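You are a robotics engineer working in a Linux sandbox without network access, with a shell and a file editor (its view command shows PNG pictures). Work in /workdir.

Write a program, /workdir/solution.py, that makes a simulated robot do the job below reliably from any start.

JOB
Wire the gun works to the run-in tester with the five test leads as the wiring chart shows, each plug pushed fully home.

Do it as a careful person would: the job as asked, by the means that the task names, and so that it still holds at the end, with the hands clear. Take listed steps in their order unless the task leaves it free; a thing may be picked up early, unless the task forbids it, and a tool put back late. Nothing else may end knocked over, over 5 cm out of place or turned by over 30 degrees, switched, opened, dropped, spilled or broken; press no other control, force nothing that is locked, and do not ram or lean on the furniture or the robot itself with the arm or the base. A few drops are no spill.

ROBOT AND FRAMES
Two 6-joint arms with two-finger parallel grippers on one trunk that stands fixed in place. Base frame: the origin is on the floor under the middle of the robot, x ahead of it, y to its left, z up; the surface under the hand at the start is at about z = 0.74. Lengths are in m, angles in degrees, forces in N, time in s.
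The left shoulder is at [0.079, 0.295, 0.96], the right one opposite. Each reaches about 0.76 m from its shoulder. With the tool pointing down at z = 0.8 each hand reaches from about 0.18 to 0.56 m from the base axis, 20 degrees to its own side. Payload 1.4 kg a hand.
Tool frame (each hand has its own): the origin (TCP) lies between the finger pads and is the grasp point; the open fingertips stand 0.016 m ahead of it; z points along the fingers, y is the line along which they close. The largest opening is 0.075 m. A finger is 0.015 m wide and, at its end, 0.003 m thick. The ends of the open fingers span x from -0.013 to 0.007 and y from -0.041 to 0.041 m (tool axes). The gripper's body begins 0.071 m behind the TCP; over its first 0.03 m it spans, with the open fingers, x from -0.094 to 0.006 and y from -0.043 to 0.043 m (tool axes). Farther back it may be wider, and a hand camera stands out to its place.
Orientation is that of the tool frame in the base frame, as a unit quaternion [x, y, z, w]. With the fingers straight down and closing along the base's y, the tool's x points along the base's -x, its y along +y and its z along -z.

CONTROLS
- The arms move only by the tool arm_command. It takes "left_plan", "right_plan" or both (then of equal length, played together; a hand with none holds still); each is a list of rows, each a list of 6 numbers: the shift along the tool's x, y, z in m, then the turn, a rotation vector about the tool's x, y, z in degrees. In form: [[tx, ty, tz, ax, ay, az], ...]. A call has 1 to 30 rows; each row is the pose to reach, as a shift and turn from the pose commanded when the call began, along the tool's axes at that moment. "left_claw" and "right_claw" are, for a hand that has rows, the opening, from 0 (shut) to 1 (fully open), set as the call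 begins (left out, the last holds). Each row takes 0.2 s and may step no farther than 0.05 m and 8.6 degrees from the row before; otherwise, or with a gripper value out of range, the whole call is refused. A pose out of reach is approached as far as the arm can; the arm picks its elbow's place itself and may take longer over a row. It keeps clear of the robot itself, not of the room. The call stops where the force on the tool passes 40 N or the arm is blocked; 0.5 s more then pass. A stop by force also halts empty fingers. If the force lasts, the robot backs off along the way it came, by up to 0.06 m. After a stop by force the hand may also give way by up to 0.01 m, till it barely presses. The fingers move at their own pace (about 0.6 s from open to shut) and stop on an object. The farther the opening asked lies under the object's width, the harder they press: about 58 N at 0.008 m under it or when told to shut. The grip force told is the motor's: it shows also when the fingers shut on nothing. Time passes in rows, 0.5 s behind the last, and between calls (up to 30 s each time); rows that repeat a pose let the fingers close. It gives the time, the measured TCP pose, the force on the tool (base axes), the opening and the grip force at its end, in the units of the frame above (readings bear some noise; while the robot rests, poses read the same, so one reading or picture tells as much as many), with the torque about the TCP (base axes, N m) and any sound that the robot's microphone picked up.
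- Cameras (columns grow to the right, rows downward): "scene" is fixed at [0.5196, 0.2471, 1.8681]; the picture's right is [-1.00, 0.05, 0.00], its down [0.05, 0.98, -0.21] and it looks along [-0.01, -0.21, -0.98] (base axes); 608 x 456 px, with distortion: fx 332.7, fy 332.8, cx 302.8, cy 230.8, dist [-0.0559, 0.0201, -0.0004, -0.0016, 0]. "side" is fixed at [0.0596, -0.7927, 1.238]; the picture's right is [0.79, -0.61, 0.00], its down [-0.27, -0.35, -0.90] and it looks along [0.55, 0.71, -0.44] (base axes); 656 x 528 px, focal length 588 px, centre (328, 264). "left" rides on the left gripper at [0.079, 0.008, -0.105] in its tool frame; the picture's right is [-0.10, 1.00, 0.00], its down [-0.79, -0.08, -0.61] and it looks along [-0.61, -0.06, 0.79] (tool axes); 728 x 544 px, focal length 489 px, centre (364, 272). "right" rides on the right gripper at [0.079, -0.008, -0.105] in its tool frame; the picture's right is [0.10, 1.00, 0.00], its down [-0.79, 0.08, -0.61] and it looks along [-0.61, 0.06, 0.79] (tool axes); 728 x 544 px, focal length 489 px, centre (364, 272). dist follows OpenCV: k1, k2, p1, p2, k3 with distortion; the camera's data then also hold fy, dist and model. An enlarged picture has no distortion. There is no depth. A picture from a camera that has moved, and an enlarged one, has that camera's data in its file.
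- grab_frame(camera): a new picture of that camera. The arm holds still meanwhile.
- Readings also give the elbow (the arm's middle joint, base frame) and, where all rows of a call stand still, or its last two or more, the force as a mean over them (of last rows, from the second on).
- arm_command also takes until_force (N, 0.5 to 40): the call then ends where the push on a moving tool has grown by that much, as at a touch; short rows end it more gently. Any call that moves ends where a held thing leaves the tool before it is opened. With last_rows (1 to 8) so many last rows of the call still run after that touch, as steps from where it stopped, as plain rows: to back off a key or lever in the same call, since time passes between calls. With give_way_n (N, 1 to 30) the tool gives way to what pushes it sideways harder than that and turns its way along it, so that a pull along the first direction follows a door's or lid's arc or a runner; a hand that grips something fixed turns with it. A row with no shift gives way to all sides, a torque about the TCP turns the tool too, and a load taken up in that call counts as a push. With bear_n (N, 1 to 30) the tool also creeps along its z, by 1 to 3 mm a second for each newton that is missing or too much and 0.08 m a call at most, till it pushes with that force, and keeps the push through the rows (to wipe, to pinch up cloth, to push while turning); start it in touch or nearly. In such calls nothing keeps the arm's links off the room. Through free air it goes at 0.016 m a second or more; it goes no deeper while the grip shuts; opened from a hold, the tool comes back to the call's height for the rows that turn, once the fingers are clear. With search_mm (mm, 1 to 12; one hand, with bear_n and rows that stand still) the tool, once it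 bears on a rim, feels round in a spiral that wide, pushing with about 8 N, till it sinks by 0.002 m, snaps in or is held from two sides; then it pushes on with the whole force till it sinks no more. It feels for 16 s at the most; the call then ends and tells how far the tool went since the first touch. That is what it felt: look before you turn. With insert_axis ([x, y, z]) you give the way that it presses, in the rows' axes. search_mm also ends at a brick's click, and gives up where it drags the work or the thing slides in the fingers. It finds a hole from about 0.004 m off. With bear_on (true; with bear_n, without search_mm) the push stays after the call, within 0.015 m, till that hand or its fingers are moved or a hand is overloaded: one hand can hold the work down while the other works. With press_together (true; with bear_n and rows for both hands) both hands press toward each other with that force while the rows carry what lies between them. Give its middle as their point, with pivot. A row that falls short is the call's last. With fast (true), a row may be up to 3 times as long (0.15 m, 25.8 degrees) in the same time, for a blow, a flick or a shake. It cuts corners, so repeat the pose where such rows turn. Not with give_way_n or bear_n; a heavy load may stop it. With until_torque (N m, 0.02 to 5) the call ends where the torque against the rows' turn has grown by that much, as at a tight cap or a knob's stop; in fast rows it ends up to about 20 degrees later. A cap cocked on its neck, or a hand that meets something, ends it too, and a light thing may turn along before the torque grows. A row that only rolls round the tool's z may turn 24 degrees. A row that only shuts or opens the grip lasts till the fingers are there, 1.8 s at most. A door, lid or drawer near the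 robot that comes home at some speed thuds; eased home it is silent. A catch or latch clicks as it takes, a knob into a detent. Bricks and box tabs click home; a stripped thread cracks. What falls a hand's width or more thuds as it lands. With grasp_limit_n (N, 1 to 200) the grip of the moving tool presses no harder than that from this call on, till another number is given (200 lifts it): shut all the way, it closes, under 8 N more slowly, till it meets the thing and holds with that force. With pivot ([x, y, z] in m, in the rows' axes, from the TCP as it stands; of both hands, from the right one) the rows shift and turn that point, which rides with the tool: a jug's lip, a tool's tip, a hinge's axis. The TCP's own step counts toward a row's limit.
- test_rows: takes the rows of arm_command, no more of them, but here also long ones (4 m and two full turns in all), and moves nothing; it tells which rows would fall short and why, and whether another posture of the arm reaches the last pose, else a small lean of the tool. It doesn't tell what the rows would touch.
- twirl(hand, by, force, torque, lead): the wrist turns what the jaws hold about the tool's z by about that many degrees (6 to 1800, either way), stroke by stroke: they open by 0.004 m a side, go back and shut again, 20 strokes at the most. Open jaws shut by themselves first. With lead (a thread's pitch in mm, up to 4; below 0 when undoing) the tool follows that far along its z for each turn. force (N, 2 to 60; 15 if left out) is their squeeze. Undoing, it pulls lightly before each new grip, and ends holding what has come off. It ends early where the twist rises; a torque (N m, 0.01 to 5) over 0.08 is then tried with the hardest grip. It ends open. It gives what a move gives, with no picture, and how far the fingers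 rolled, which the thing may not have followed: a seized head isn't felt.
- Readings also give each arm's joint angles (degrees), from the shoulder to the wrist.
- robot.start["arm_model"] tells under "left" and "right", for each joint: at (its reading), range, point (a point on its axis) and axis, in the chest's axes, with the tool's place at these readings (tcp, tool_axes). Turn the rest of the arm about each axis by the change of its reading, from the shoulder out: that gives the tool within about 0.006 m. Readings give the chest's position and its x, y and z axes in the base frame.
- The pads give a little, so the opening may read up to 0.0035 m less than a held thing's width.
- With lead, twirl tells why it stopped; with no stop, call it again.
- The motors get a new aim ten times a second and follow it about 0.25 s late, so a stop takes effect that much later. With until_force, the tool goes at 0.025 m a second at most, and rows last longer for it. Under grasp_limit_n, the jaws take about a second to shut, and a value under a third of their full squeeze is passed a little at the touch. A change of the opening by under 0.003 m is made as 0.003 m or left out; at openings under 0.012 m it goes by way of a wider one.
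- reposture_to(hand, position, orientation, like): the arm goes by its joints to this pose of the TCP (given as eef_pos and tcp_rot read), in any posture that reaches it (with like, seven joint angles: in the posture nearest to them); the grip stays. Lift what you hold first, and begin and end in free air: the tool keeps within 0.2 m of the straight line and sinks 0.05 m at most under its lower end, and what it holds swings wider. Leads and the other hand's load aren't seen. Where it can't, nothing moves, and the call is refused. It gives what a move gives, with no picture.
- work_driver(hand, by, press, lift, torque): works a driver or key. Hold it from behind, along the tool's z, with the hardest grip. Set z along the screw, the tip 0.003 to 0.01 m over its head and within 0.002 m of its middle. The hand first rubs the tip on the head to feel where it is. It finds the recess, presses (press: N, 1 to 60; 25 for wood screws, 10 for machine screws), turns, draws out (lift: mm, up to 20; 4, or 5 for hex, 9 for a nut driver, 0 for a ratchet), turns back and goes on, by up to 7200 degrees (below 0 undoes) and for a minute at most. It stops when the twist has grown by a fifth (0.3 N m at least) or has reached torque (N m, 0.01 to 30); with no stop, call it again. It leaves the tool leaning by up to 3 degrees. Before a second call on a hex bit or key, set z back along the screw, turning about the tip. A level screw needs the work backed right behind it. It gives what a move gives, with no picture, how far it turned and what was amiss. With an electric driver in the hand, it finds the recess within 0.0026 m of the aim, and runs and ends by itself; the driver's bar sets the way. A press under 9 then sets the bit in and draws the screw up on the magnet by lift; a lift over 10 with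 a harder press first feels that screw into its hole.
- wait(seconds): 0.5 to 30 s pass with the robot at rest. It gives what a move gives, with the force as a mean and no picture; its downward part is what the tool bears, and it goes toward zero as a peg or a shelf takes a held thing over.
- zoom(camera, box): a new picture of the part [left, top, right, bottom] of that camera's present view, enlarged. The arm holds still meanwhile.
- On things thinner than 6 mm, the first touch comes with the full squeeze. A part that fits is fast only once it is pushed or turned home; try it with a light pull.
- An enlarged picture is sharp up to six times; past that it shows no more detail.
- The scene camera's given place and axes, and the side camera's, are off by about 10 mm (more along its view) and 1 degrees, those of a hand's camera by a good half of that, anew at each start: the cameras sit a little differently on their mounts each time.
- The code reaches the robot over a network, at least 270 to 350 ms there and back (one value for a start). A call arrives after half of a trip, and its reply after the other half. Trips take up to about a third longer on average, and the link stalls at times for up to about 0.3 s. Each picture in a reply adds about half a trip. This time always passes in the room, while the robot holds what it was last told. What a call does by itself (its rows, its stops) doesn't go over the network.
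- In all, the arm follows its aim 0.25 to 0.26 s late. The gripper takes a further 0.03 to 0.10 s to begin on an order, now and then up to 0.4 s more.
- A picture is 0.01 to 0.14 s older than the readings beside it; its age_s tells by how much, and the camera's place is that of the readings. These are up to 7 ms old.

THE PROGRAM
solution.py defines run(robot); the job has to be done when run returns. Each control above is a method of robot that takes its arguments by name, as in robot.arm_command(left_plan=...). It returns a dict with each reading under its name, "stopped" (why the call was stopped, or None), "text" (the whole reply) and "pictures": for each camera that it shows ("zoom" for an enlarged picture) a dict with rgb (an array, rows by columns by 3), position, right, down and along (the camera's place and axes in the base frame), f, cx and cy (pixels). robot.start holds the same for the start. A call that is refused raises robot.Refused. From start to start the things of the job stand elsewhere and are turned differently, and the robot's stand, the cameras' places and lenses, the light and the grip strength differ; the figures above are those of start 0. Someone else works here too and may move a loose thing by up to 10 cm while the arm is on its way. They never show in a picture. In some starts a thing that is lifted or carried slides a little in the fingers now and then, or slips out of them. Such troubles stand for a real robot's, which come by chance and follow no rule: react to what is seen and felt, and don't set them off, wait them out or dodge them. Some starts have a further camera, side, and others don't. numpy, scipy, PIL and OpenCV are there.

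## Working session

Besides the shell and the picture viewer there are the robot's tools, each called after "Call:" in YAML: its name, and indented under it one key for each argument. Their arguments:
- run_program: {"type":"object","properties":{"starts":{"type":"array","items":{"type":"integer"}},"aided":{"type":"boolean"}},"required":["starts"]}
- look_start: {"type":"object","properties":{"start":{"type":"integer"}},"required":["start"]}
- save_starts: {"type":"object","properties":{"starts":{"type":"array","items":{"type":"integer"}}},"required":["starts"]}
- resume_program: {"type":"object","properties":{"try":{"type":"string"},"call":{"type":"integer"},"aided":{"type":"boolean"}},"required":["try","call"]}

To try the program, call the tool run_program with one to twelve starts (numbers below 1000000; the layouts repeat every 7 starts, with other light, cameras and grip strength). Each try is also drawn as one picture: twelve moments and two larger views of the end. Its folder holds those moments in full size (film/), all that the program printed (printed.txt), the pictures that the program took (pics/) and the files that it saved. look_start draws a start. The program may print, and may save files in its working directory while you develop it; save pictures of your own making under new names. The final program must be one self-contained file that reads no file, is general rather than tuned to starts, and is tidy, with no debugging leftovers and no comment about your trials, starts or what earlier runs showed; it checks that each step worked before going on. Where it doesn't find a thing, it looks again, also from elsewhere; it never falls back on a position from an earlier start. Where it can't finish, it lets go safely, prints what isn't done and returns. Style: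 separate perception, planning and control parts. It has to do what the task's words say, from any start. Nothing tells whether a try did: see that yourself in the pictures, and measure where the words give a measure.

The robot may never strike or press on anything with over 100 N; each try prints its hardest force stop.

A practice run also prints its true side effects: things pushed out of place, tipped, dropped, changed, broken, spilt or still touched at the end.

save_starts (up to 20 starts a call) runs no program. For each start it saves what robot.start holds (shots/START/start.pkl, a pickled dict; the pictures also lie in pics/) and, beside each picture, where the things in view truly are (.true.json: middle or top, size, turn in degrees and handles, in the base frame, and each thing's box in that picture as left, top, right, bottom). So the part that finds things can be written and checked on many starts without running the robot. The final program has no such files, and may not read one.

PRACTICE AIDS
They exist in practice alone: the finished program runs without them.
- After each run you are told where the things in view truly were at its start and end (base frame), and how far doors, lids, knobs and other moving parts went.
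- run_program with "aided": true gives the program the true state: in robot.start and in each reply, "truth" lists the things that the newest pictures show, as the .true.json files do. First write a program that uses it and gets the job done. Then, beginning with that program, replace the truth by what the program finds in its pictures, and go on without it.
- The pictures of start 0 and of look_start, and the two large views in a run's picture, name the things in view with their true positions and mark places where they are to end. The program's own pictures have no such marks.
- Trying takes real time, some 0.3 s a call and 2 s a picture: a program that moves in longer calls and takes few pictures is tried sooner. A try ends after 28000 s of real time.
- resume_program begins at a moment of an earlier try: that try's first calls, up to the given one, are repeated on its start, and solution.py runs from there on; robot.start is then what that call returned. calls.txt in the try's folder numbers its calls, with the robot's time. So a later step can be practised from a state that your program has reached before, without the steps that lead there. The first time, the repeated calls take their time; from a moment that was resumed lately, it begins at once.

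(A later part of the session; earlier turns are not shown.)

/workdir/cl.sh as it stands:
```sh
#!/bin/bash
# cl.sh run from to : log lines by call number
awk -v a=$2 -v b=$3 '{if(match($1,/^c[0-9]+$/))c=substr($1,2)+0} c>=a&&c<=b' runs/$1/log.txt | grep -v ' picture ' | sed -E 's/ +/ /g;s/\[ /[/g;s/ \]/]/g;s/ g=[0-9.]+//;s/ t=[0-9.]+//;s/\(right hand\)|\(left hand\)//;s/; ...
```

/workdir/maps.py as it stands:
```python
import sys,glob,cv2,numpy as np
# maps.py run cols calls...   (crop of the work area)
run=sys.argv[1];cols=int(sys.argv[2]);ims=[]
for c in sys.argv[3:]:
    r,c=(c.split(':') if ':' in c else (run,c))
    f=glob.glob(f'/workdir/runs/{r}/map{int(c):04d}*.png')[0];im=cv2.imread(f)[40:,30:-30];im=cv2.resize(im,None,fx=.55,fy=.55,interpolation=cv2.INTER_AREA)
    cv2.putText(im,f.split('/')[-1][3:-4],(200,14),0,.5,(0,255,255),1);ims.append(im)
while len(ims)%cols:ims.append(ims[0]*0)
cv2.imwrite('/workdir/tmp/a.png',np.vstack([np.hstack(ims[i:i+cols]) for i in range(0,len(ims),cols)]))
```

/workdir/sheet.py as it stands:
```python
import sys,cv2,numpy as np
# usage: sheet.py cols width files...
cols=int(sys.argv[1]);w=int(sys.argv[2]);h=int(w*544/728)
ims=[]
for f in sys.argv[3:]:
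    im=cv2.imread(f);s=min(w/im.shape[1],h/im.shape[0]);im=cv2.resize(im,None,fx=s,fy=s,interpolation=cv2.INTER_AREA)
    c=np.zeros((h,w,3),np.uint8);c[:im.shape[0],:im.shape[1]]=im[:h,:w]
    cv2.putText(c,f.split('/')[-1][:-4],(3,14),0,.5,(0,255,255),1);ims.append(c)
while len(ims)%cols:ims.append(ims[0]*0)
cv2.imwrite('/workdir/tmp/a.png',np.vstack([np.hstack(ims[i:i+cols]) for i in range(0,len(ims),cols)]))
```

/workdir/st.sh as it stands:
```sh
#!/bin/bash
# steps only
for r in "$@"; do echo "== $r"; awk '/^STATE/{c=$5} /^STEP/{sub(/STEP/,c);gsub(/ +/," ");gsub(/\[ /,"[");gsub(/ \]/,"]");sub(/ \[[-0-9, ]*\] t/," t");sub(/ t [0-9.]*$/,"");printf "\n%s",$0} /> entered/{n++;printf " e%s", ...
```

```bash
cd /workdir && W=230 ./cl.sh 029_start0 104 146; echo; W=230 ./cl.sh 029_start0 268 345
```

```text
 > zoom 0.93 [0.1 -0.2 0.3 -0.3 0.7 -0.]
 c105 l n=2 [.395 .109 0.755] [-96.8 33.1 0.1] e=[0.3 -0.4 2.6 -0.3 -0.3 -0.1] F=[-0.2 -0.4 1.4] gap=.013 
 > grasp [-0.1 -0.4 -0.3 -0.4 -1.3 -0.1]
 > zoom 0.39 [-0. -0.4 0.2 -0.1 0.1 -0.2]
 c107 l n=22 [.383 .173 .797] [0.3 31.8 -0.1] e=[0.4 -0.2 1.8 -0.2 -0. -0.3] F=[1. 0.1 1.2] gap=.012 
 c108 l n=3 [.404 .172 0.79] [0.3 31.8 0.1] e=[-2.1 -0.2 -0.1 0.1 0.1 -0.1] F=[-2.1 0.3 0.] gap=.012 
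 > panel 226 [0. -0.1 0. 0. 0.2 -0.]
 c110 l n=3 [.414 .172 .790] [0.5 32. 0.] e=[-0.6 -1.1 0.8 0.1 -0.1 -0.] F=[-0.7 -0.3 0.1] gap=.012 
 > tip [-13.6 -0.6 6.4 0. -0.2 0.1]
 > panel 218 [0.2 -0. 0.1 0.1 0.2 0.1]
 > zoom 0.23 [0.5 0.3 -2.1 -0.1 0.9 -0.5]
 c113 l n=3 [.418 .172 .789] [0.7 32.6 -0.4] e=[-0.9 -1.5 1.6 -0.2 -0. -0.3] F=[-1.5 -0.3 1.2] gap=.012 
 > tip [-9.3 -0.6 4. -0.4 0.1 -0.2]
 c114 l n=3 [.422 .173 0.785] [1.1 32.4 0.2] e=[-3.5 -0.3 -0.6 -0. 0.2 -0.1] F=[-0.5 1. -0.1] gap=.012 
 > tip [-5.8 1.3 -1.1 0.2 0.3 0.2]
 c115 l n=3 [.408 .173 .791] [1.2 32.6 0.] e=[-1.1 -0.9 -2.3 0. 0.4 -0.] F=[2.2 -0.4 -1.2] gap=.012 
 > tip [-19.2 1.3 5.5 0. 0.1 0.3]
 c116 l n=3 [.411 .172 .792] [0.9 32.9 0.1] e=[-2.4 -0.3 -0.6 0.1 0.1 0.] F=[-0.7 0.8 0.3] gap=.012 
 > tip [-16.4 0.2 7.3 0.1 -0.3 -0.]
 c117 l n=3 [.418 .171 .790] [0.9 32.9 -0.3] e=[-2.5 -0.8 0.8 -0.2 -0.2 0.1] F=[-1. 0.2 -0.1] gap=.012 
 > tip [-9.2 -1.3 5. -0.3 -0.2 0.]
 c118 l n=3 [.424 .172 .786] [1.1 32.5 -0.1] e=[-2.4 -1.2 0.1 -0.3 -0. 0.3] F=[-2. 0.2 1.] gap=.012 
 > tip [-3. -0.5 0.4 -0.1 0.1 0.2]
 c119 l n=3 [0.432 .172 .786] [0.6 32.8 0.2] e=[-1.2 -1.4 1.1 -0. -0.1 0.] F=[-1.6 0.6 -0.3] gap=.012 
 > tip [4.2 -0.2 1.1 0.2 -0.1 -0.3]
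 c120 l n=16 [.433 .174 .785] [0.4 31.2 -0.5] e=[-8. 0.2 -0.8 -0.7 1.4 -0.2] F=[-1.2 0.4 1.] gap=.012 
 > pressed 8.0 [4.9 1.1 -1.8 -0.5 1.5 -0.5]
 > zoom 0.3 [-0.1 -0.2 0.5 -0.3 -4.7 0.1]
 > panel 201 [-0.1 -1.3 0. 0.1 0. -0.2]
 > entered [4.9 2.1 -0.2 -0.5 -3.2 -0.3]
 c123 l n=20 [.434 .174 0.783] [0.5 30.7 0.4] e=[-10. -0.2 -2.9 0.1 1.9 -0.2] F=[-2.2 1.5 1.3] gap=.012 
 > pressed 15.0 [5.9 1.7 -2.6 0.4 -2.7 -0.3]
 c124 l n=22 [.433 0.176 .782] [0.6 30.7 0.4] e=[-10.4 1.8 -3.4 0.2 1.9 0.] F=[-6.6 3. 0.8] gap=.012 
 > pressed 18.0 [5.2 2.9 -3.1 0.4 -2.7 -0.2]
 c125 l n=24 [.434 0.176 .783] [0.3 30.5 0.4] e=[-9.8 1.8 -2.5 0.2 2.1 -0.3] F=[-4.7 2.2 1.5] gap=.012 
 > pressed 21.0 [5.7 2.7 -2.4 0.4 -2.4 -0.5]
 c126 l n=23 [0.423 .184 0.788] [0.6 26.7 4.4] e=[-21.4 9.1 1. 4.2 6. 0.2] F=[-3.3 2. 0.2] gap=.012 || stopped in row 11 : the arm was blocked
 > pressed 25.0 [-6.4 12.6 -0.5 4.4 1.4 -0.1]
 c127 l n=2 [.441 .179 .794] [1.1 31.5 3.4] e=[18.5 -5.2 7.1 -1. -4.9 0.2] F=[1.4 0. 0.9] gap=.027 
 c128 l n=4 [.431 .176 .847] [2. 36.9 2.4] e=[14.6 -4.2 4.1 -1. -5.4 0.5] F=[0.9 -0.2 0.4] gap=.027 
 c129 l n=10 [.432 .188 .871] [-16.9 20.7 1.1] e=[12.9 -4. 7.3 -0.7 -5.8 0.9] F=[0.5 -0.1 1.3] gap=0.075 
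 > panel 387 [0.1 -0.1 -0.7 -0. 0.1 -0.1]
 > gap 0 0.1 -0.85 [-7.7 -0.2 0.4 -2.6 -1.5 1.1]
 c132 l n=7 [.411 .171 .859] [7.7 29.9 -1.7] e=[12.3 -3.1 2.9 -1.1 -5.1 0.5] F=[1.3 -0.3 0.] gap=0.075 
 > panel 390 [0.1 -0.1 -0. 0.1 0.2 -0.]
 > gap 0 0.0 -0.89 [-10. 0. 0. -45. 0. 0.]
 c135 l n=9 [.433 .211 .862] [-41.8 29.6 3.3] e=[13.6 -4. 6.3 -0.8 -5.6 0.9] F=[-4.4 -0.3 -0.2] gap=0.075 
 > panel 317 [0. 0. -0.3 -0.1 0.2 -0.1]
 > gap 0 0.09 -0.79 [-9.8 0.1 -0. -39.9 -0. 0.4]
 c138 l n=12 [.263 .412 .924] [0.5 -4.4 -1.3] e=[4.6 -6.3 -15.2 -1.3 -5.8 0.5] F=[-2.2 -0.7 -1.] gap=0.075 
 c140 l n=5 [0.37 0.474 .965] [0.8 5.5 -0.7] e=[0.7 -5.2 -3.8 -0.7 -5.6 0.8] F=[-1.2 -1.9 -1.1] gap=0.0 
 c142 l n=5 [.447 0.399 .964] [1.1 13.1 -0.8] e=[-1.6 -1.8 5.6 -0.9 -5.1 0.9] F=[-2.6 -1.4 -0.5] gap=.074 
 c144 l n=8 [.382 .158 .972] [0.6 5.8 -1.3] e=[2.9 -3.1 3.5 -1.4 -5.9 0.5] F=[1.9 0.5 0.6] gap=0.0 
 c146 l n=5 [.287 .099 .932] [0.7 -4.8 -0.3] e=[7.9 -2. -6.6 -0.5 -5.3 0.6] F=[5. -3. -1.1] gap=.074 

 c268 l n=3 [.363 .244 0.776] [-72.1 3.2 0.9] e=[3.1 -1.6 4.3 0. -0.9 0.1] F=[1.5 0.6 0.1] gap=.021 
 c269 l n=3 [.360 .243 .756] [-72.5 2.9 -0.1] e=[2.6 -3. 3.5 0.2 -0.7 -0.] F=[-4.5 1.4 1.5] gap=.021 
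 c270 l n=3 [.360 .244 .753] [-72.5 2.9 -0.2] e=[2.8 -2.9 8.2 0.3 -0.5 -0.] F=[-0.6 -0.8 5.4] gap=.021 
 c271 l n=2 [.358 .244 .753] [-72.1 2.8 -0.6] e=[0.2 -3.6 8.1 0.2 -0. 0.3] F=[-0.8 -0.3 4.7] gap=.001 
 c272 l n=10 [.377 .257 0.78] [-67.2 12. 5.3] e=[76.3 -69.8 5.4 -8.5 -7.2 15.7] F=[-1.4 -0.5 0.1] gap=.001 {'until_force': 14.0} || stopped in row 7 : the force on the tool changed by as much as was asked; the commanded pose now l
PRINT Trying again, as the left hand was stopped on its way.
 c273 l n=4 [.372 .264 .767] [-67.3 1.1 -0.8] e=[-6.6 7.3 -1.1 1.4 1.5 0.6] F=[-1.1 1.6 0.5] gap=.001 
 c274 l n=3 [.375 .260 .753] [-67.5 1.6 -0.3] e=[-10.6 11.5 -1.1 2.5 2.3 1.2] F=[-0.9 1.1 1.1] gap=.001 
 c275 l n=3 [.375 .259 .753] [-67.6 2. -0.2] e=[-14.4 15. -1.1 3.3 3. 1.6] F=[0.6 1.4 2.5] gap=.001 
 c276 l n=3 [.370 .264 .753] [-67.1 0.3 -0.7] e=[-5. 5.2 0. 1.4 1.1 0.7] F=[-0.4 0.3 0.4] gap=.001 
PRINT Beginning anew, as the left hand is held back.
 c277 l n=2 [.365 .263 .753] [-66.8 0.5 -1.7] e=[-9.7 4.4 0.1 0.8 1.9 0.9] F=[-1.6 -0.4 1.7] gap=.028 
 c278 l n=5 [.360 .267 .855] [-66.1 -1.7 -3.1] e=[-4.9 3.3 -4.8 1.4 2.3 0.6] F=[1.5 -0.6 -0.2] gap=.028 
 c279 l n=12 [.256 .418 .946] [0.1 -12. 1.6] e=[-3.9 -1.4 6.1 1.5 2. 0.2] F=[-0.5 -0.8 -1.5] gap=0.075 
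 c281 l n=5 [.363 .481 .976] [1. -1.8 2.6] e=[-6.4 1.8 6.1 2.5 1.8 1.2] F=[-3.2 -2.5 -1.1] gap=0.0 
 c283 l n=5 [.444 .405 .962] [0.9 6. 2.] e=[-5.5 5. 2.1 1.9 2. 0.9] F=[-5.5 -0.5 -2.8] gap=.074 
 c285 l n=8 [.382 .164 .964] [0.7 -1.4 2.2] e=[1.9 3.6 -6.1 2.1 1.4 0.6] F=[-2.7 1. -0.5] gap=0.0 
 c287 l n=5 [.281 .103 .933] [1. -12. 2.6] e=[1.2 2.7 -6.8 2.5 2.1 1.] F=[1. -1.3 1.2] gap=.074 
 c289 l n=11 [.262 0.46 .958] [0.4 -2.1 2.2] e=[-7.2 0.2 8. 2.1 2.1 0.6] F=[-0.8 -1.4 0.] gap=.074 
 c290 r n=4 [.258 -.419 .939] [-0.2 -9.9 0.] e=[-0.7 0.6 -0.6 0. -0.1 -0.1] F=[-0.8 -1. 0.4] gap=.074 
 c292 r n=5 [.367 -.480 .970] [-0.1 -0.1 -0.5] e=[-2.8 -1.5 0.3 -0.5 0.1 -0.3] F=[0.4 1. -1.5] gap=0.0 
 c294 r n=5 [.447 -.402 .959] [-0.6 7.6 -0.2] e=[-2.4 -1.7 -0.2 -0.2 0.3 -0.6] F=[1.3 -0.5 1.] gap=.074 
 c296 r n=8 [.381 -.160 .968] [-0.3 -0. 0.] e=[1.8 0.1 -1.5 0.1 -0. -0.2] F=[-1.6 -1.1 -0.8] gap=0.0 
 c298 r n=5 [.278 -.101 .937] [-0.5 -10.7 -0.5] e=[-1.9 -1.1 -2.8 -0.4 0.7 -0.5] F=[3.1 1.6 1.2] gap=.074 
STATE s299 at call 299
STEP pull blue left [.383 .242] 113 True 3 -> [0.32 0.34] [117, 94] t 523.4
 c300 r n=11 [.267 -.458 .951] [-0.3 -0.6 -0.3] e=[-2.7 1.2 1.1 -0.3 0.5 -0.5] F=[-2.6 2.1 -1.4] gap=.074 
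 c301 l n=14 [.384 .236 .807] [-66.2 0.6 -0.5] e=[-4.6 6.3 0. 1.9 1.5 1.1] F=[-0.6 0. 0.8] gap=.049 
 c303 l n=3 [.373 .238 .772] [-66.2 0.4 -0.8] e=[-5.8 8.6 -0.1 2. 1.8 1.1] F=[0.5 0.8 1.] gap=.021 
 c304 l n=3 [.378 .229 .755] [-67.4 2.9 0.1] e=[-7.3 9. -2.2 2.1 1.8 1.] F=[-1.8 1.2 -1.1] gap=.021 
 c305 l n=3 [0.379 .229 .753] [-67.4 2.9 0.2] e=[-7.6 9.5 2.4 2.3 1.6 0.9] F=[-2.9 1.7 4.3] gap=.021 
 c306 l n=2 [.375 .228 .753] [-66.7 3.2 -0.5] e=[-10.7 8.1 2.3 1.7 2.2 1.6] F=[0.1 1. 4.7] gap=.000 
 c307 l n=11 [0.389 .232 .772] [-65.8 6.1 2.4] e=[67.8 -95.9 -3.4 -3.9 -2.5 19.9] F=[-0.6 -0.5 -1.6] gap=0.0 {'until_force': 14.0} || stopped in row 4 : the force on the tool changed by as much as was asked; the commanded pose now
PRINT Trying again, as the left hand was stopped on its way.
 c308 l n=3 [.385 .236 .769] [-65.7 2.3 -0.1] e=[-4. 4.2 1.1 0.6 0.4 0.2] F=[-0.9 1.2 0.] gap=0.0 
 c309 l n=3 [.382 .236 .754] [-65.8 1.5 -1.2] e=[-11.3 8.9 2.2 1.5 2.2 0.4] F=[-1.4 0. 0.7] gap=0.0 
 c310 l n=3 [.384 .235 .753] [-65.7 1.7 -0.9] e=[-16.7 11.9 1.9 2.3 3.6 0.5] F=[-2.9 3.1 2.] gap=0.0 
 c311 l n=3 [0.381 .238 0.754] [-65.7 0.8 -1.1] e=[-3.4 3.8 0.6 0.7 0.5 0.1] F=[2.3 -0.7 0.1] gap=0.0 
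PRINT Beginning anew, as the left hand is held back.
 c312 l n=2 [.379 .239 .753] [-65.5 0.6 -1.3] e=[-4.4 4.4 0.5 0.8 0.9 0.3] F=[1.3 -0.5 0.] gap=.028 
 c313 l n=5 [.374 .243 .858] [-65.4 -0.8 -2.] e=[-5.1 4.5 -2.1 0.9 1.2 0.2] F=[-0.4 -0.1 -1.4] gap=.028 
 c314 l n=12 [.257 .421 .944] [0.1 -11. 1.1] e=[-2.6 1.8 4.8 1.1 1. 0.3] F=[-4.4 -2.8 -2.9] gap=0.075 
 c316 l n=5 [.367 0.48 .977] [0.5 -0.7 1.9] e=[-2.9 0.4 7.5 1.9 0.6 0.6] F=[-2.2 -1.4 -1.1] gap=0.0 
 c318 l n=5 [.443 .404 0.963] [0.4 6.9 1.5] e=[-5.7 3.8 2.8 1.4 1.1 0.4] F=[-7.6 -1.3 -1.8] gap=0.075 
 c320 l n=8 [.380 .164 .968] [0.2 -0.5 1.2] e=[0.1 3.2 -1.7 1.1 0.5 0.1] F=[-2.2 1.5 -1.1] gap=0.0 
 c322 l n=5 [0.279 .103 .937] [0.2 -11.1 1.8] e=[-1.4 3.1 -3. 1.8 1.1 0.1] F=[2.6 -0.4 0.8] gap=0.075 
 c324 l n=11 [.264 .459 .958] [0.5 -1.6 1.5] e=[-5.8 -0.2 8.7 1.4 1.5 0.6] F=[-1.4 -2.1 -2.2] gap=0.075 
 c325 r n=4 [.259 -.421 .942] [-0.4 -9.7 -0.2] e=[-0.5 -1. 2.8 -0.2 -0.4 -0.3] F=[0.6 -0.6 -0.3] gap=.074 
 c327 r n=5 [.366 -.478 .972] [-0.3 -0.5 -0.7] e=[-3.2 0.7 2. -0.7 0.4 -0.5] F=[-4.9 2.1 -2.6] gap=0.0 
 c329 r n=5 [.445 -.402 0.96] [-0.6 7.2 -0.5] e=[-4. -1.7 0. -0.4 0.8 -0.6] F=[-2.4 0.1 -0.9] gap=0.075 
 c331 r n=8 [.380 -.159 .968] [-0.3 -0.1 -0.1] e=[0.3 1.1 -1.4 -0.1 0.1 -0.2] F=[-7. -3.4 -2.7] gap=0.0 
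 c333 r n=5 [.280 -.099 .938] [-0.4 -11.1 -0.8] e=[0.3 0.6 -1.4 -0.8 1. -0.3] F=[1.7 2.2 -0.1] gap=0.075 
 c335 r n=11 [.266 -.457 .952] [-0.4 -1.1 -0.3] e=[-3.7 2.3 2.4 -0.3 1. -0.6] F=[-0.9 1.7 -0.7] gap=0.075 
 c336 l n=12 [.419 .177 .819] [0.7 32.4 1.] e=[-2.6 3.9 0.6 0.9 0.6 0.4] F=[1.9 -0.3 3.2] gap=.027 
 > panel 292 [-0. 0.7 -0.4 0.1 0.1 0.1]
 c338 l n=3 [.431 .173 .792] [0.4 32.5 0.7] e=[-5.3 5.3 -2.3 1.6 1.2 0.7] F=[-1.8 1.1 0.5] gap=.027 
 c339 l n=3 [.442 .173 .783] [0.2 32.9 -0.] e=[-5.2 6. -1.9 1.5 1.2 0.6] F=[-1.9 0. 1.] gap=.027 
 c340 l n=2 [0.444 .172 .784] [0.2 33.4 -0.3] e=[-3.6 5. -0.9 1.3 0.7 0.7] F=[-0.3 -0.4 0.8] gap=.013 
 > grasp [-2. 1. -1.8 45.3 0.4 -0.1]
 c341 l n=23 [.380 .183 .763] [-3.7 21.9 9.] e=[-61.9 14.2 -25.3 11. 12. -2.4] F=[-0.8 0.7 0.6] gap=.013 || stopped in row 7 : the force on the tool passed its limit at 224 N (the readings are from after the stop) || heard: pop
 > pressed -15.0 heard: pop [-52.6 10.7 -28.1 9.3 11.2 -3.]
 c342 l n=3 [.343 .188 .764] [-4.4 19.8 9.5] e=[-7.5 3.5 -5.6 0.6 2.1 -0.5] F=[1.1 -0.4 0.] gap=.013 
 c343 l n=22 [.385 .507 .782] [69.5 33.4 1.9] e=[-5.5 1.1 0.9 0.7 1.8 -0.4] F=[1. -1.1 1.6] gap=.012 
 c344 l n=3 [0.379 .508 .772] [69.2 33.4 2.3] e=[-6.4 1.5 0.3 0.7 2.2 -0.2] F=[0.3 -0.7 0.8] gap=.012 
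 c345 l n=3 [.385 .508 .758] [69.1 33.8 0.2] e=[-7.1 2.4 1.7 1.2 2.2 -0.5] F=[-0.3 -0.9 2.] gap=.012 
```

```bash
cd /workdir && python3 maps.py 029_start0 3 147 264 368 428 680 772 && cp tmp/a.png tmp/b.png && grep -n "c1[23][0-9] picture" runs/029_start0/log.txt | awk '{print $2,$4}' | tr '\n' ';'
```

```text
c121 48;c122 49;c130 50;c131 51;c133 52;c134 53;c136 54;c137 55;c139 56;
```

View /workdir/tmp/b.png

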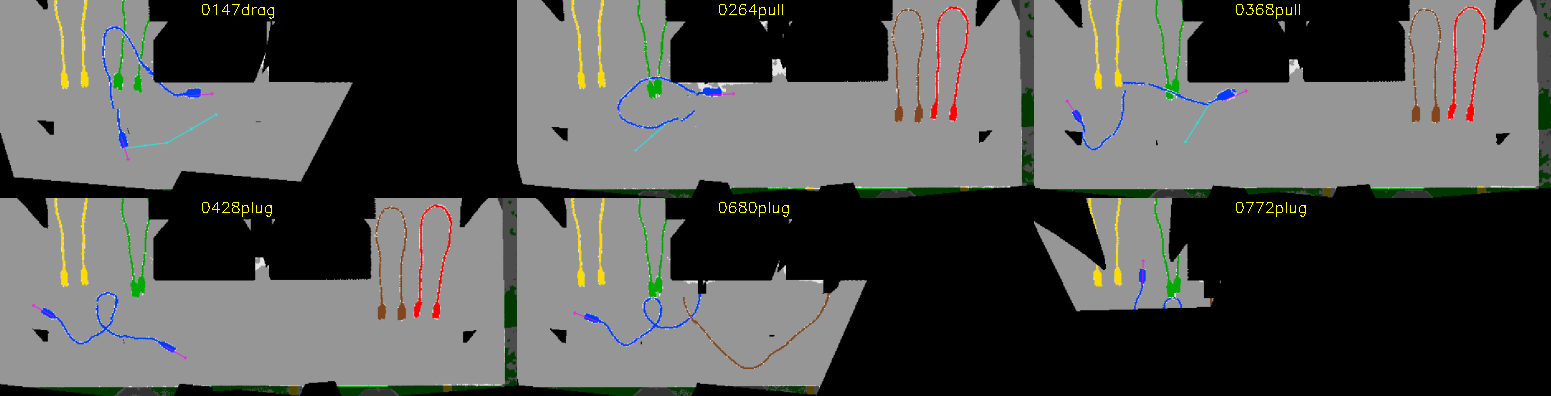

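```bash
cd /workdir && grep -h -o "|| stopped.*" runs/029_start*/log.txt | sed -E 's/[0-9]+/N/g' | sort | uniq -c | cut -c1-420; grep -h -o "now lies on.*" runs/029_start*/log.txt | head -5; for c in 430 682 774 1389 106 112 121 122; do awk -v c=$c '$2=="picture" && substr($1,2)+0>=c {printf "%s:%s ",$1,$3; exit}' runs/029_start0/log.txt; done
```

```text
     12 || stopped in row N (left hand): the arm was blocked; the commanded pose is now the measured one
      8 || stopped in row N (left hand): the force on the tool changed by as much as was asked; the commanded pose now lies on the row's line, as far along as the tool got
      1 || stopped in row N (left hand): the force on the tool passed its limit at N N (the readings are from after the stop); the commanded pose is now the measured one || heard: pop
      1 || stopped in row N (right hand): the arm was blocked; the commanded pose is now the measured one
now lies on the row's line, as far along as the tool got
now lies on the row's line, as far along as the tool got
now lies on the row's line, as far along as the tool got
now lies on the row's line, as far along as the tool got
now lies on the row's line, as far along as the tool got
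c431:154 c682:243 c774:277 c1389:518 c106:44 c112:47 c121:48 c122:49 
```

```bash
cd /workdir && python3 sheet.py 4 400 runs/029_start0/p{154,243,277,518,044,047,048,049}.jpg; grep -n "blocked" runs/029_start*/log.txt | sed -E 's/ +/ /g; s/runs.029_//; s/\|\| stopped in//; s/\(.*//' | cut -c1-170
```

```text
start0/log.txt:160: c126 t=233.2 l n=23 [0.423 0.1846 0.788 ] [ 0.6 26.7 4.4] e=[-21.4 9.1 1. 4.2 6. 0.2] F=[-3.3 2. 0.2] gap=0.0128 g=57.8  row 11 
start1/log.txt:1488: c1132 t=2002.4 l n=23 [0.4476 0.1761 0.7841] [ 0.7 30.9 -4.6] e=[-3.7 -0.2 3.2 -5.1 2.4 -0.8] F=[ 0.3 -0.6 -2.4] gap=0.013 g=56.7  row 12 
start3/log.txt:1011: c722 t=1359.9 r n=26 [ 0.4412 -0.1592 0.7853] [-0.2 30.3 4.3] e=[-3.5 -3.6 4.3 4.3 2.5 0.1] F=[ 0.4 1.1 -1.9] gap=0.013 g=54.0  row 10 
start4/log.txt:1057: c785 t=1458.6 l n=23 [0.4481 0.1685 0.784 ] [-0.3 30.7 -2.5] e=[-3.1 -0.7 3.5 -3.4 2.2 0. ] F=[-1.2 1.6 -2. ] gap=0.013 g=51.7  row 11 
start5/log.txt:661: c507 t=917.9 l n=23 [0.4302 0.2249 0.7873] [ 2.6 30.1 -2.7] e=[-5.7 3.6 2.5 -2.5 2.8 0.4] F=[-0.1 -1.2 -5. ] gap=0.0132 g=51.6  row 11 
start5/log.txt:683: c521 t=950.9 l n=23 [0.4332 0.2259 0.7883] [ 2. 31.3 -4.2] e=[ 6.9 5.8 8.3 -3.4 -0.7 0.7] F=[ 0. -1.9 -3.4] gap=0.0128 g=51.9  row 12 
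start5/log.txt:1297: c971 t=1764.1 l n=23 [0.4336 0.2252 0.7879] [ 2.5 31.1 -3.9] e=[-0.5 1.6 5. -3.9 1.5 0.5] F=[-0.6 -1.7 -4. ] gap=0.0132 g=52.3  row 12 
start5/log.txt:1319: c985 t=1797.4 l n=23 [0.4329 0.225 0.7871] [ 2.9 31.1 -4.4] e=[ 5.5 6.8 7.1 -4.2 -0.1 1.3] F=[-0.8 -2. -3.1] gap=0.0132 g=51.9  row 12 
start5/log.txt:1417: c1047 t=1903.7 l n=23 [0.4318 0.2256 0.7859] [ 2.8 30.1 -4.9] e=[ 5.1 6.9 6. -4.3 0.5 1.1] F=[-0.4 -2.8 -5.7] gap=0.0132 g=52.3  row 12 
start5/log.txt:1491: c1093 t=1971.8 l n=23 [0.4334 0.2254 0.7865] [ 2.3 30.7 -3.8] e=[ 5.8 3.2 6.8 -2.9 -0.4 0.4] F=[ 0.8 -1.7 -5. ] gap=0.0132 g=52.0  row 12 
start5/log.txt:1514: c1108 t=2006.8 l n=23 [0.433 0.2252 0.7871] [ 2.4 31.3 -3.5] e=[ 5. 3.8 7.5 -2.8 -0.5 0.5] F=[-0.7 -1.5 -5.3] gap=0.0132 g=52.2  row 11 
start5/log.txt:1588: c1154 t=2075.2 l n=23 [0.4347 0.2257 0.7873] [ 2.5 30.9 -4.4] e=[ 5.4 5.5 7.1 -3.5 0.4 0.7] F=[-3.4 -0.5 -4.3] gap=0.0132 g=51.6  row 12 
start5/log.txt:1612: c1170 t=2112.1 l n=23 [0.4353 0.2254 0.7863] [ 2.2 30.7 -2.5] e=[ 8.5 3.5 7.7 -1.7 0. 0.5] F=[-2.4 -1.1 -4.5] gap=0.0132 g=51.4  row 15 
```

View /workdir/tmp/a.png

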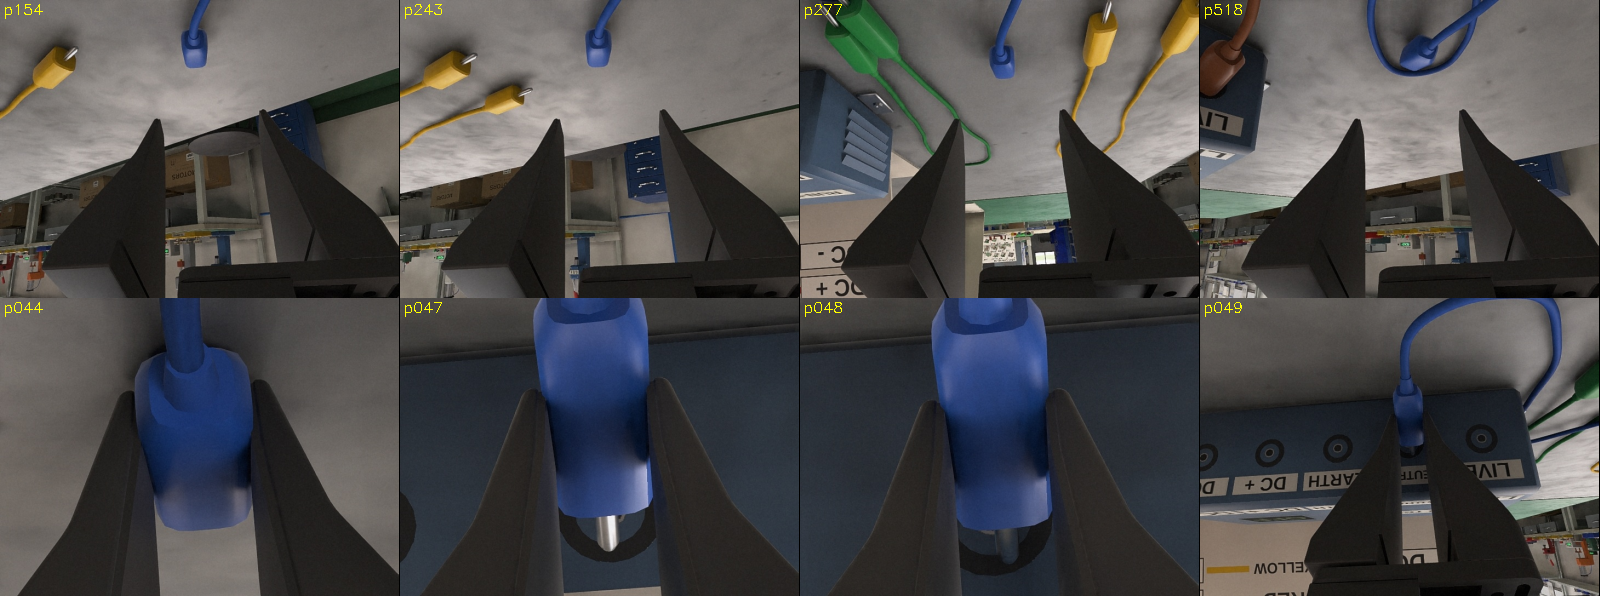

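```bash
cd /workdir && ./st.sh 029_start1 029_start2 029_start4 029_start5 029_start6 | sed -E 's/ \[[-. 0-9]*\] -?[0-9]+ / /; s/ -> \[[-. 0-9]*\]//' | cut -c1-420 | paste -sd'|' | sed 's/==/\n==/g'
```

```text
== 029_start1||80 drag blue L r33 < L stopped.>|115 drag blue L r3 < L hand is held back.> <Beginning anew, as the L hand is held back.>|155 drag brown R r22|169 IN brown R gun P8 e11.6 P15! g-0.5|217 drag brown R r3|233 IN brown R tester P8 e10.8 P15! g0.5|280 pull blue L f3|312 pull blue L r3 < blue lead gone.>|338 pull blue L r3|361 drag blue L r3|387 drag blue L r3 < L stopped.>|410 drag blue L f3|424 IN blue L gun < blue plug has moved out of reach.>|438 IN blue L gun < blue plug has moved out of reach.>|452 IN blue L gun < blue plug has moved out of reach.>|466 IN blue L gun < blue plug has moved out of reach.>|480 drag blue R r3|496 IN blue R gun P8! g-0.5|535 drag blue R r-8|559 IN blue L tester < L hand is held back.>|580 IN blue L tester P8! g-0.5|633 drag red R r3|648 IN red R gun P8 e12.2 P15! g0.8|684 IN red R tester P8 e10.2 P15! g0.6|735 drag yellow L r3|749 IN yellow L tester P8 e12.1 P15! g0.5|785 IN yellow L gun P8 e5.4 P15! g1.2|833 drag green L r3 < green plug gone.>|859 drag green L r3 < L hand is held back.>|890 drag green L r3 < green plug is not properly between the fingers.>|923 pull green L r12 < green lead gone.>|949 pull green L r12|972 drag green L r3|986 IN green L tester P8! g0.5|1023 IN green L gun < L hand is held back.>|1059 IN green L gun P8 e10. P15! g-1.1 g0. g-0.9 g0. g0. g-0.1 g0. g-0.2 g-1.4 P15 P18 P21 P25 g0.1 g-0.7 g0. g-0.|END []|
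== 029_start2||84 drag brown R r3|98 IN brown R gun P8 e12.3 P15! g1.2|138 drag brown R r3|152 IN brown R tester P8 e11.9 P15! g0.6|211 drag red L r22 < L stopped.>|233 drag red L r22|247 IN red R gun P8 e14.6 P15! g0.9|284 IN red R tester P8 e10.6 P15! g0.8|343 drag blue L r3|368 drag blue L r3|382 IN blue L tester P8 e10.5 P15! g0.9|418 drag blue L r3|442 drag blue L r3|456 IN blue L gun P8 e13.3 P15! g0.|511 drag yellow L r3|536 IN yellow L tester P8 e11.6 P15! g0.9|572 IN yellow L gun P8 e12.5 P15! g2.2|619 drag green L r3|655 IN green L tester P8 e11. P15! g1.|721 pull green L f-8|742 IN green L gun P8 e11. P15! g0.9 g-0.1 g-0. g-0.3 g-0.5 g-0. g-0.1 g-0. g0.3 g0.3 g0.3|END []|
== 029_start4||80 drag blue L r3|105 drag blue L f12|119 IN blue L tester P8! g0.3|152 drag blue L r3|168 IN blue L gun P8! g-0.|212 drag brown R r22|226 IN brown R gun P8 e12.3 P15! g-0.4|262 drag brown R f3 < R stopped.>|277 drag brown R f3 < R stopped.>|303 pull brown R r3|325 drag brown R r3|339 IN brown R tester P8 e13.4 P15! g0.8|386 drag green L r3|400 IN green L tester P8 e10.9 P15! g1.3|436 IN green L gun P8 e10.6 P15! g1.1|487 drag red R r3|511 drag red L r33 < L stopped.>|546 drag red L r33 < L stopped.>|578 drag red R r3|592 IN red R gun P8 e11.1 P15! g1.1|628 IN red R tester P8 e10.5 P15! g0.3|675 drag yellow L r3|690 IN yellow L tester P8! g1.2|727 IN yellow L gun P8 e10.3 P15! g0.2 g-1. g0.3 g0.3 g0.2 g0. g0. g-1.3 P15 P18 P21 P25 g-0.1 g0.2 g0.2 g0.4|END []|
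== 029_start5||84 drag blue L r22|120 IN blue L tester P8 e11.8 P15! g1.2|157 drag blue L r3|181 drag blue L f12|203 IN blue L gun P8 e11.3 P15! g0.9|262 drag brown R r3|288 drag brown L r33|314 drag brown L r3|340 drag brown L r3|355 IN brown R gun P8 e11.6 P15! g1.1|396 drag brown R r3|420 drag brown L r3|435 IN brown R tester < R hand is held back.>|461 IN brown R tester P8 e11.5 P15 P18 P21! g-1.8 g-2.1 P15 P18 P21 P25 g-2.9 P15 P18 P21 P25 g-1.9|547 drag green L r3 < L hand is held back.>|572 IN green L tester P8 e11.4 P15! g1.2|610 drag green L r3|625 IN green L gun P8 e10.7 P15! g0.9|674 drag yellow L r3|690 IN yellow L tester < L hand is held back.>|711 IN yellow L tester P8 e10.6 P15! g0.9|748 IN yellow L gun P8 e10.7 P15! g1.|797 pull red L r3|832 drag red R r3|867 IN red R gun P8 e13.2 P15! g0.8|915 IN red R tester P8 e11.8 P15! g0.4 g0.2 g0.1 g0.1 g0.2 g0.3 g-2.7 P15 P18 P21 P25 g-2.3 P15 P18 P21 P25 g-2. g0.2 g0.1 g0.1 g-0.1 g0.3 g-0. g0.2 g0.2 g0.2 g-2.1 P15 P18 P21 P25 g-2.1 P15 P18 P21 P25 g-2. g0.2 g0.2 g0.3 g-0.2 g0.2 g0.1 g-0.1 g0.2 g0.3 g-2. P15 P18 P21 P25 g-2.6 P15 P18 P21 P25 g-1.8 g0.2 g0.1 g0.1 g-0.1 g0.2 g0.2 g0.1 g0.3 g0.3 g-1.8 P15 P18 P21 P25 g-1.7 P15 P18 P21 P25 g-1.7 g0.3 g0.1 g0.4 g-0.2|END []|
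== 029_start6||80 drag blue L r22|106 drag blue L r-8|120 IN blue L tester P8 e11.8 P15! g-0.6|168 drag blue L f3|192 drag blue L r3|225 IN blue L gun P8 e12.5 P15! g-0.4|273 drag red R r3|308 drag red R r3|323 IN red R gun P8 e12.6 P15! g0.4|359 drag red R r3|373 IN red R tester P8 e10.4 P15! g0.6|432 drag green L r3|448 IN green L tester P8 e10.5 P15! g0.8|495 pull green L r12 < L hand is held back.> <Beginning anew, as the L hand is held back.>|519 IN green L gun P8 e11.2 P15! g0.8|569 drag brown R r3|605 pull brown R r-8|639 drag brown R r3|654 IN brown R gun P8 e12.8 P15! g1.4|690 IN brown R tester P8 e10.9 P15! g0.3|737 drag yellow L r3|761 drag yellow L r3|777 IN yellow L tester P8 e10.3 P15! g-0.6|813 drag yellow L f12|827 IN yellow L gun P8 e10.2 P15! g0.5 g0.3 g0.3 g0.4 g0. g0.2 g-0.3 g0. g0.4 g0.3 g0.2|END []
```

```bash
cd /workdir; ls; wc -l src/*.py; cat build.sh; cat dev.py; cat sub.py
```

```text
__pycache__
ba0.py
ba1.py
ba2.py
ba3.py
build.sh
cl.sh
core.py
dev.py
ex.py
hold.py
ins.py
lg.sh
lib.py
maps.py
pan.py
pics
pl.sh
runs
seg.sh
sheet.py
shots
solution.py
src
st.sh
start0
sub.py
t1.py
t2.py
t3.py
t4.py
t5.py
t6.py
t_cal.py
t_pan.py
t_plug.py
t_tip.py
tmp
   214 src/a_geometry.py
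   249 src/b_panels.py
   171 src/c_plugs.py
    88 src/d_calib.py
   194 src/e_bench.py
    99 src/f_chart.py
   232 src/g_plan.py
   202 src/h_arm.py
   109 src/i_survey.py
   278 src/j_skills.py
   228 src/k_job.py
  2064 total
#!/bin/bash
cd /workdir; cat src/*.py > core.py
"""Development harness: logs calls, stores shots, saves and restores state."""
import pickle,os,time,re,traceback
import core
from core import *
np.set_printoptions(precision=4,suppress=True,linewidth=200)
MM=np.array([1e3,1e3,1e3,57.3,57.3,57.3])
_log=None
def log(*a):
    global _log
    if _log is None:_log=open('log.txt','w')
    print(*a,file=_log,flush=True)
def load(f): return pickle.load(open(f,'rb'))
class Rec:
    def __init__(s,r,start=None):
        s.r=r;s.start=start or r.start;s.Refused=r.Refused;s.n=0;s.last=r.start;s.pics=0;s.truth=None
    def __getattr__(s,name):
        def call(**kw):
            s.n+=1;rep=getattr(s.r,name)(**kw)
            if 'time_s' in rep and 'left_eef_pos' in rep: s.last=rep
            if rep.get('truth'): s.truth=rep['truth']
            return rep
        return call
_play=Arm.play
def play(s,commands,opening=None,**o):
    ok=_play(s,commands,opening,**o);r=s.robot.last;P=s.pose;e=pose_error(s.read,commands[-1])*MM
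    log(f"  c{s.robot.n} t={r['time_s']} {s.hand[0]} n={len(commands)} {P[:3,3]} {tool_angles(P[:3,:3]).round(1)} e={e.round(1)} F={s.force} gap={s.gap} g={r[s.hand+'_grip_force']} {o or ''}"+('' if ok else ' || '+str(r['stopped']))+''.join(' || '+l for l in r['text'].split('\n') if re.search('sound|click|thud|heard|went since|short',l)))
    return ok
Arm.play=play
_shoot=Arm.shoot
def shoot(s,*a):
    shot=_shoot(s,*a);k=s.robot.pics;s.robot.pics+=1
    pickle.dump(dict(shot=shot,camera=s.model.camera(shot),tool=s.pose,mount=s.model.mount,balance=s.balance,truth=getattr(s.robot,'truth',None)),open(f'p{k:03d}.pkl','wb'))
    cv2.imwrite(f'p{k:03d}.jpg',shot.picture['rgb'][:,:,::-1]);log(f'  c{s.robot.n} picture {k}')
    return shot
Arm.shoot=shoot
def fixed(rec,cam,point=None,w=200):
    if point is None: p=rec.grab_frame(camera=cam)['pictures'][cam]
    else:
        p=rec.start['pictures'][cam];u,v=View(p,reported_camera(p),1).project(point);H,W=p['rgb'].shape[:2];h=w*H/W
        u=np.clip(u,w/2,W-w/2);v=np.clip(v,h/2,H-h/2);p=rec.zoom(camera=cam,box=[int(u-w/2),int(v-h/2),int(u+w/2),int(v+h/2)])['pictures']['zoom']
    k=rec.pics;rec.pics+=1;cv2.imwrite(f'p{k:03d}.jpg',p['rgb'][:,:,::-1]);log(f'  c{rec.n} picture {k} {cam}')
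def save(name,rec,arms,**more):
    st={h:{k:v for k,v in vars(a).items() if k!='robot'} for h,a in arms.items()}
    pickle.dump((rec.n,rec.start,st,more),open(name+'.state','wb'));log(f'STATE {name} at call {rec.n}')
def restore(robot,f):
    n,start,st,more=load(f);rec=Rec(robot,start);rec.n=n;arms={}
    for h in HANDS:
        a=arms[h]=Arm.__new__(Arm);a.sounds='';a.frame=start['pictures'][h];vars(a).update(st[h]);a.robot=rec
    return rec,arms,more
def vload(f):
    d=load(f);return View(d['shot'].picture,d['camera'],d['balance']),d
WIRING={c:{'tester':t,'gun works':g} for c,t,g in (('brown',0,1),('blue',1,0),('green',2,3),('red',3,4),('yellow',4,2))}
PAL=np.array([(0,0,0),(150,150,150),(230,230,230),(30,70,130),(255,60,0),(0,170,0),(0,0,255),(0,220,255)],np.uint8)
def draw_bench(b,f,plugs=True,paths=()):
    im=PAL[b.cells+3].copy();im[b.top==0]//=3;im=cv2.resize(im,None,fx=1.5,fy=1.5,interpolation=cv2.INTER_NEAREST)
    px=lambda p:tuple(np.int32((np.asarray(p)[:2]-PLACES[0,0])/CELL*1.5)[::-1].tolist())
    for (n,c),L in list(b.found.items()):
        if n==0:
            for s,P in list(b.loose_plugs(c)) if plugs else []: cv2.arrowedLine(im,px(apply(P,[-.03,0,0])),px(apply(P,[.03,0,0])),(255,0,255),1,cv2.LINE_AA)
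    for path in paths:
        for a,c in zip(path,path[1:]): cv2.arrowedLine(im,px(a),px(c),(255,255,0),1,cv2.LINE_AA,0,.08)
    cv2.imwrite(f,im[::-1,::-1][60:460,40:-40])
class FakeRobot:
    def __init__(s): s.start={};s.Refused=Exception
def offline(run,name='scan',pics=None):
    import glob
    rec,arms,m=restore(FakeRobot(),f'{run}/{name}.state');b=Bench(m['panels'],WIRING)
    for f in sorted(glob.glob(f'{run}/p*.pkl'))[-10:] if pics is None else [f'{run}/p{k:03d}.pkl' for k in pics]:
        v,d=vload(f)
        for part in gripper_parts(d['shot'].gap)[:-1]: v.hide(part,d['tool'])
        v.hidden=cv2.dilate(v.hidden,np.ones((3,3)));b.absorb(v)
    b.outline_top()
    return arms,b
def fmt(w):
    return (np.asarray(w)*MM).round(1) if isinstance(w,np.ndarray) and w.shape==(6,) else w
core.note=lambda *w:log('    >',*map(fmt,w))
core.print=lambda *w:(log('PRINT',*w),print(*w))
def hook(name):
    f=getattr(Job,name)
    def g(s,colour,arm,plug,*a):
        rec=arm.robot;tag=f's{rec.n}'
        save(tag,rec,s.arms,panels=s.bench.panels,seated=s.bench.seated,top=s.bench.top,floor=s.bench.floor,active=s.active and s.active.hand)
        log('STEP',name,colour,arm.hand,plug[:2,3],round(yaw_of(plug[:,0])),*((a[0].reverse,a[0].tilt,'->',a[1][-1][:2,3],[round(yaw_of(P[:,0])) for P in a[1]]) if name!='plug_in' else a),'t',rec.last['time_s'])
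        draw_bench(s.bench,f'map{rec.n:04d}{name[:4]}.png',True,[[plug[:3,3]]+[P[:3,3] for P in a[1]]] if name!='plug_in' else ())
        if rec.n>rec.limit: raise KeyboardInterrupt
        return f(s,colour,arm,plug,*a)
    setattr(Job,name,g)
hook('plug_in');hook('drag');hook('pull')
def main(robot,state=None,limit=5000):
    try:
        if state:
            rec,arms,m=restore(robot,state);b=Bench(m['panels'],WIRING);b.seated=m.get('seated',set());b.top=m.get('top',b.top);b.floor=m.get('floor',b.floor)
        else:
            rec=Rec(robot);arms={h:Arm(rec,h) for h in HANDS};m={};P,L=survey(arms);W=read_chart(arms,P,L);log('WIRING OK' if W==WIRING else f'WIRING WRONG {W}');b=Bench(P,W);save('survey',rec,arms,panels=b.panels)
        rec.limit=limit;job=Job(arms,b);job.active=arms.get(m.get('active'));undone=job.wire()
        if job.active: park(job.active)
        log('END',undone)
    except BaseException: log(traceback.format_exc())
def sub(f,a,b):
    f='/workdir/'+f;s=open(f).read();assert a in s,(f,a);open(f,'w').write(s.replace(a,b))
def cut(f,a,b,new):
    f='/workdir/'+f;s=open(f).read();i=s.index(a);j=s.index(b,i) if b else len(s);open(f,'w').write(s[:i]+new+s[j:])
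```

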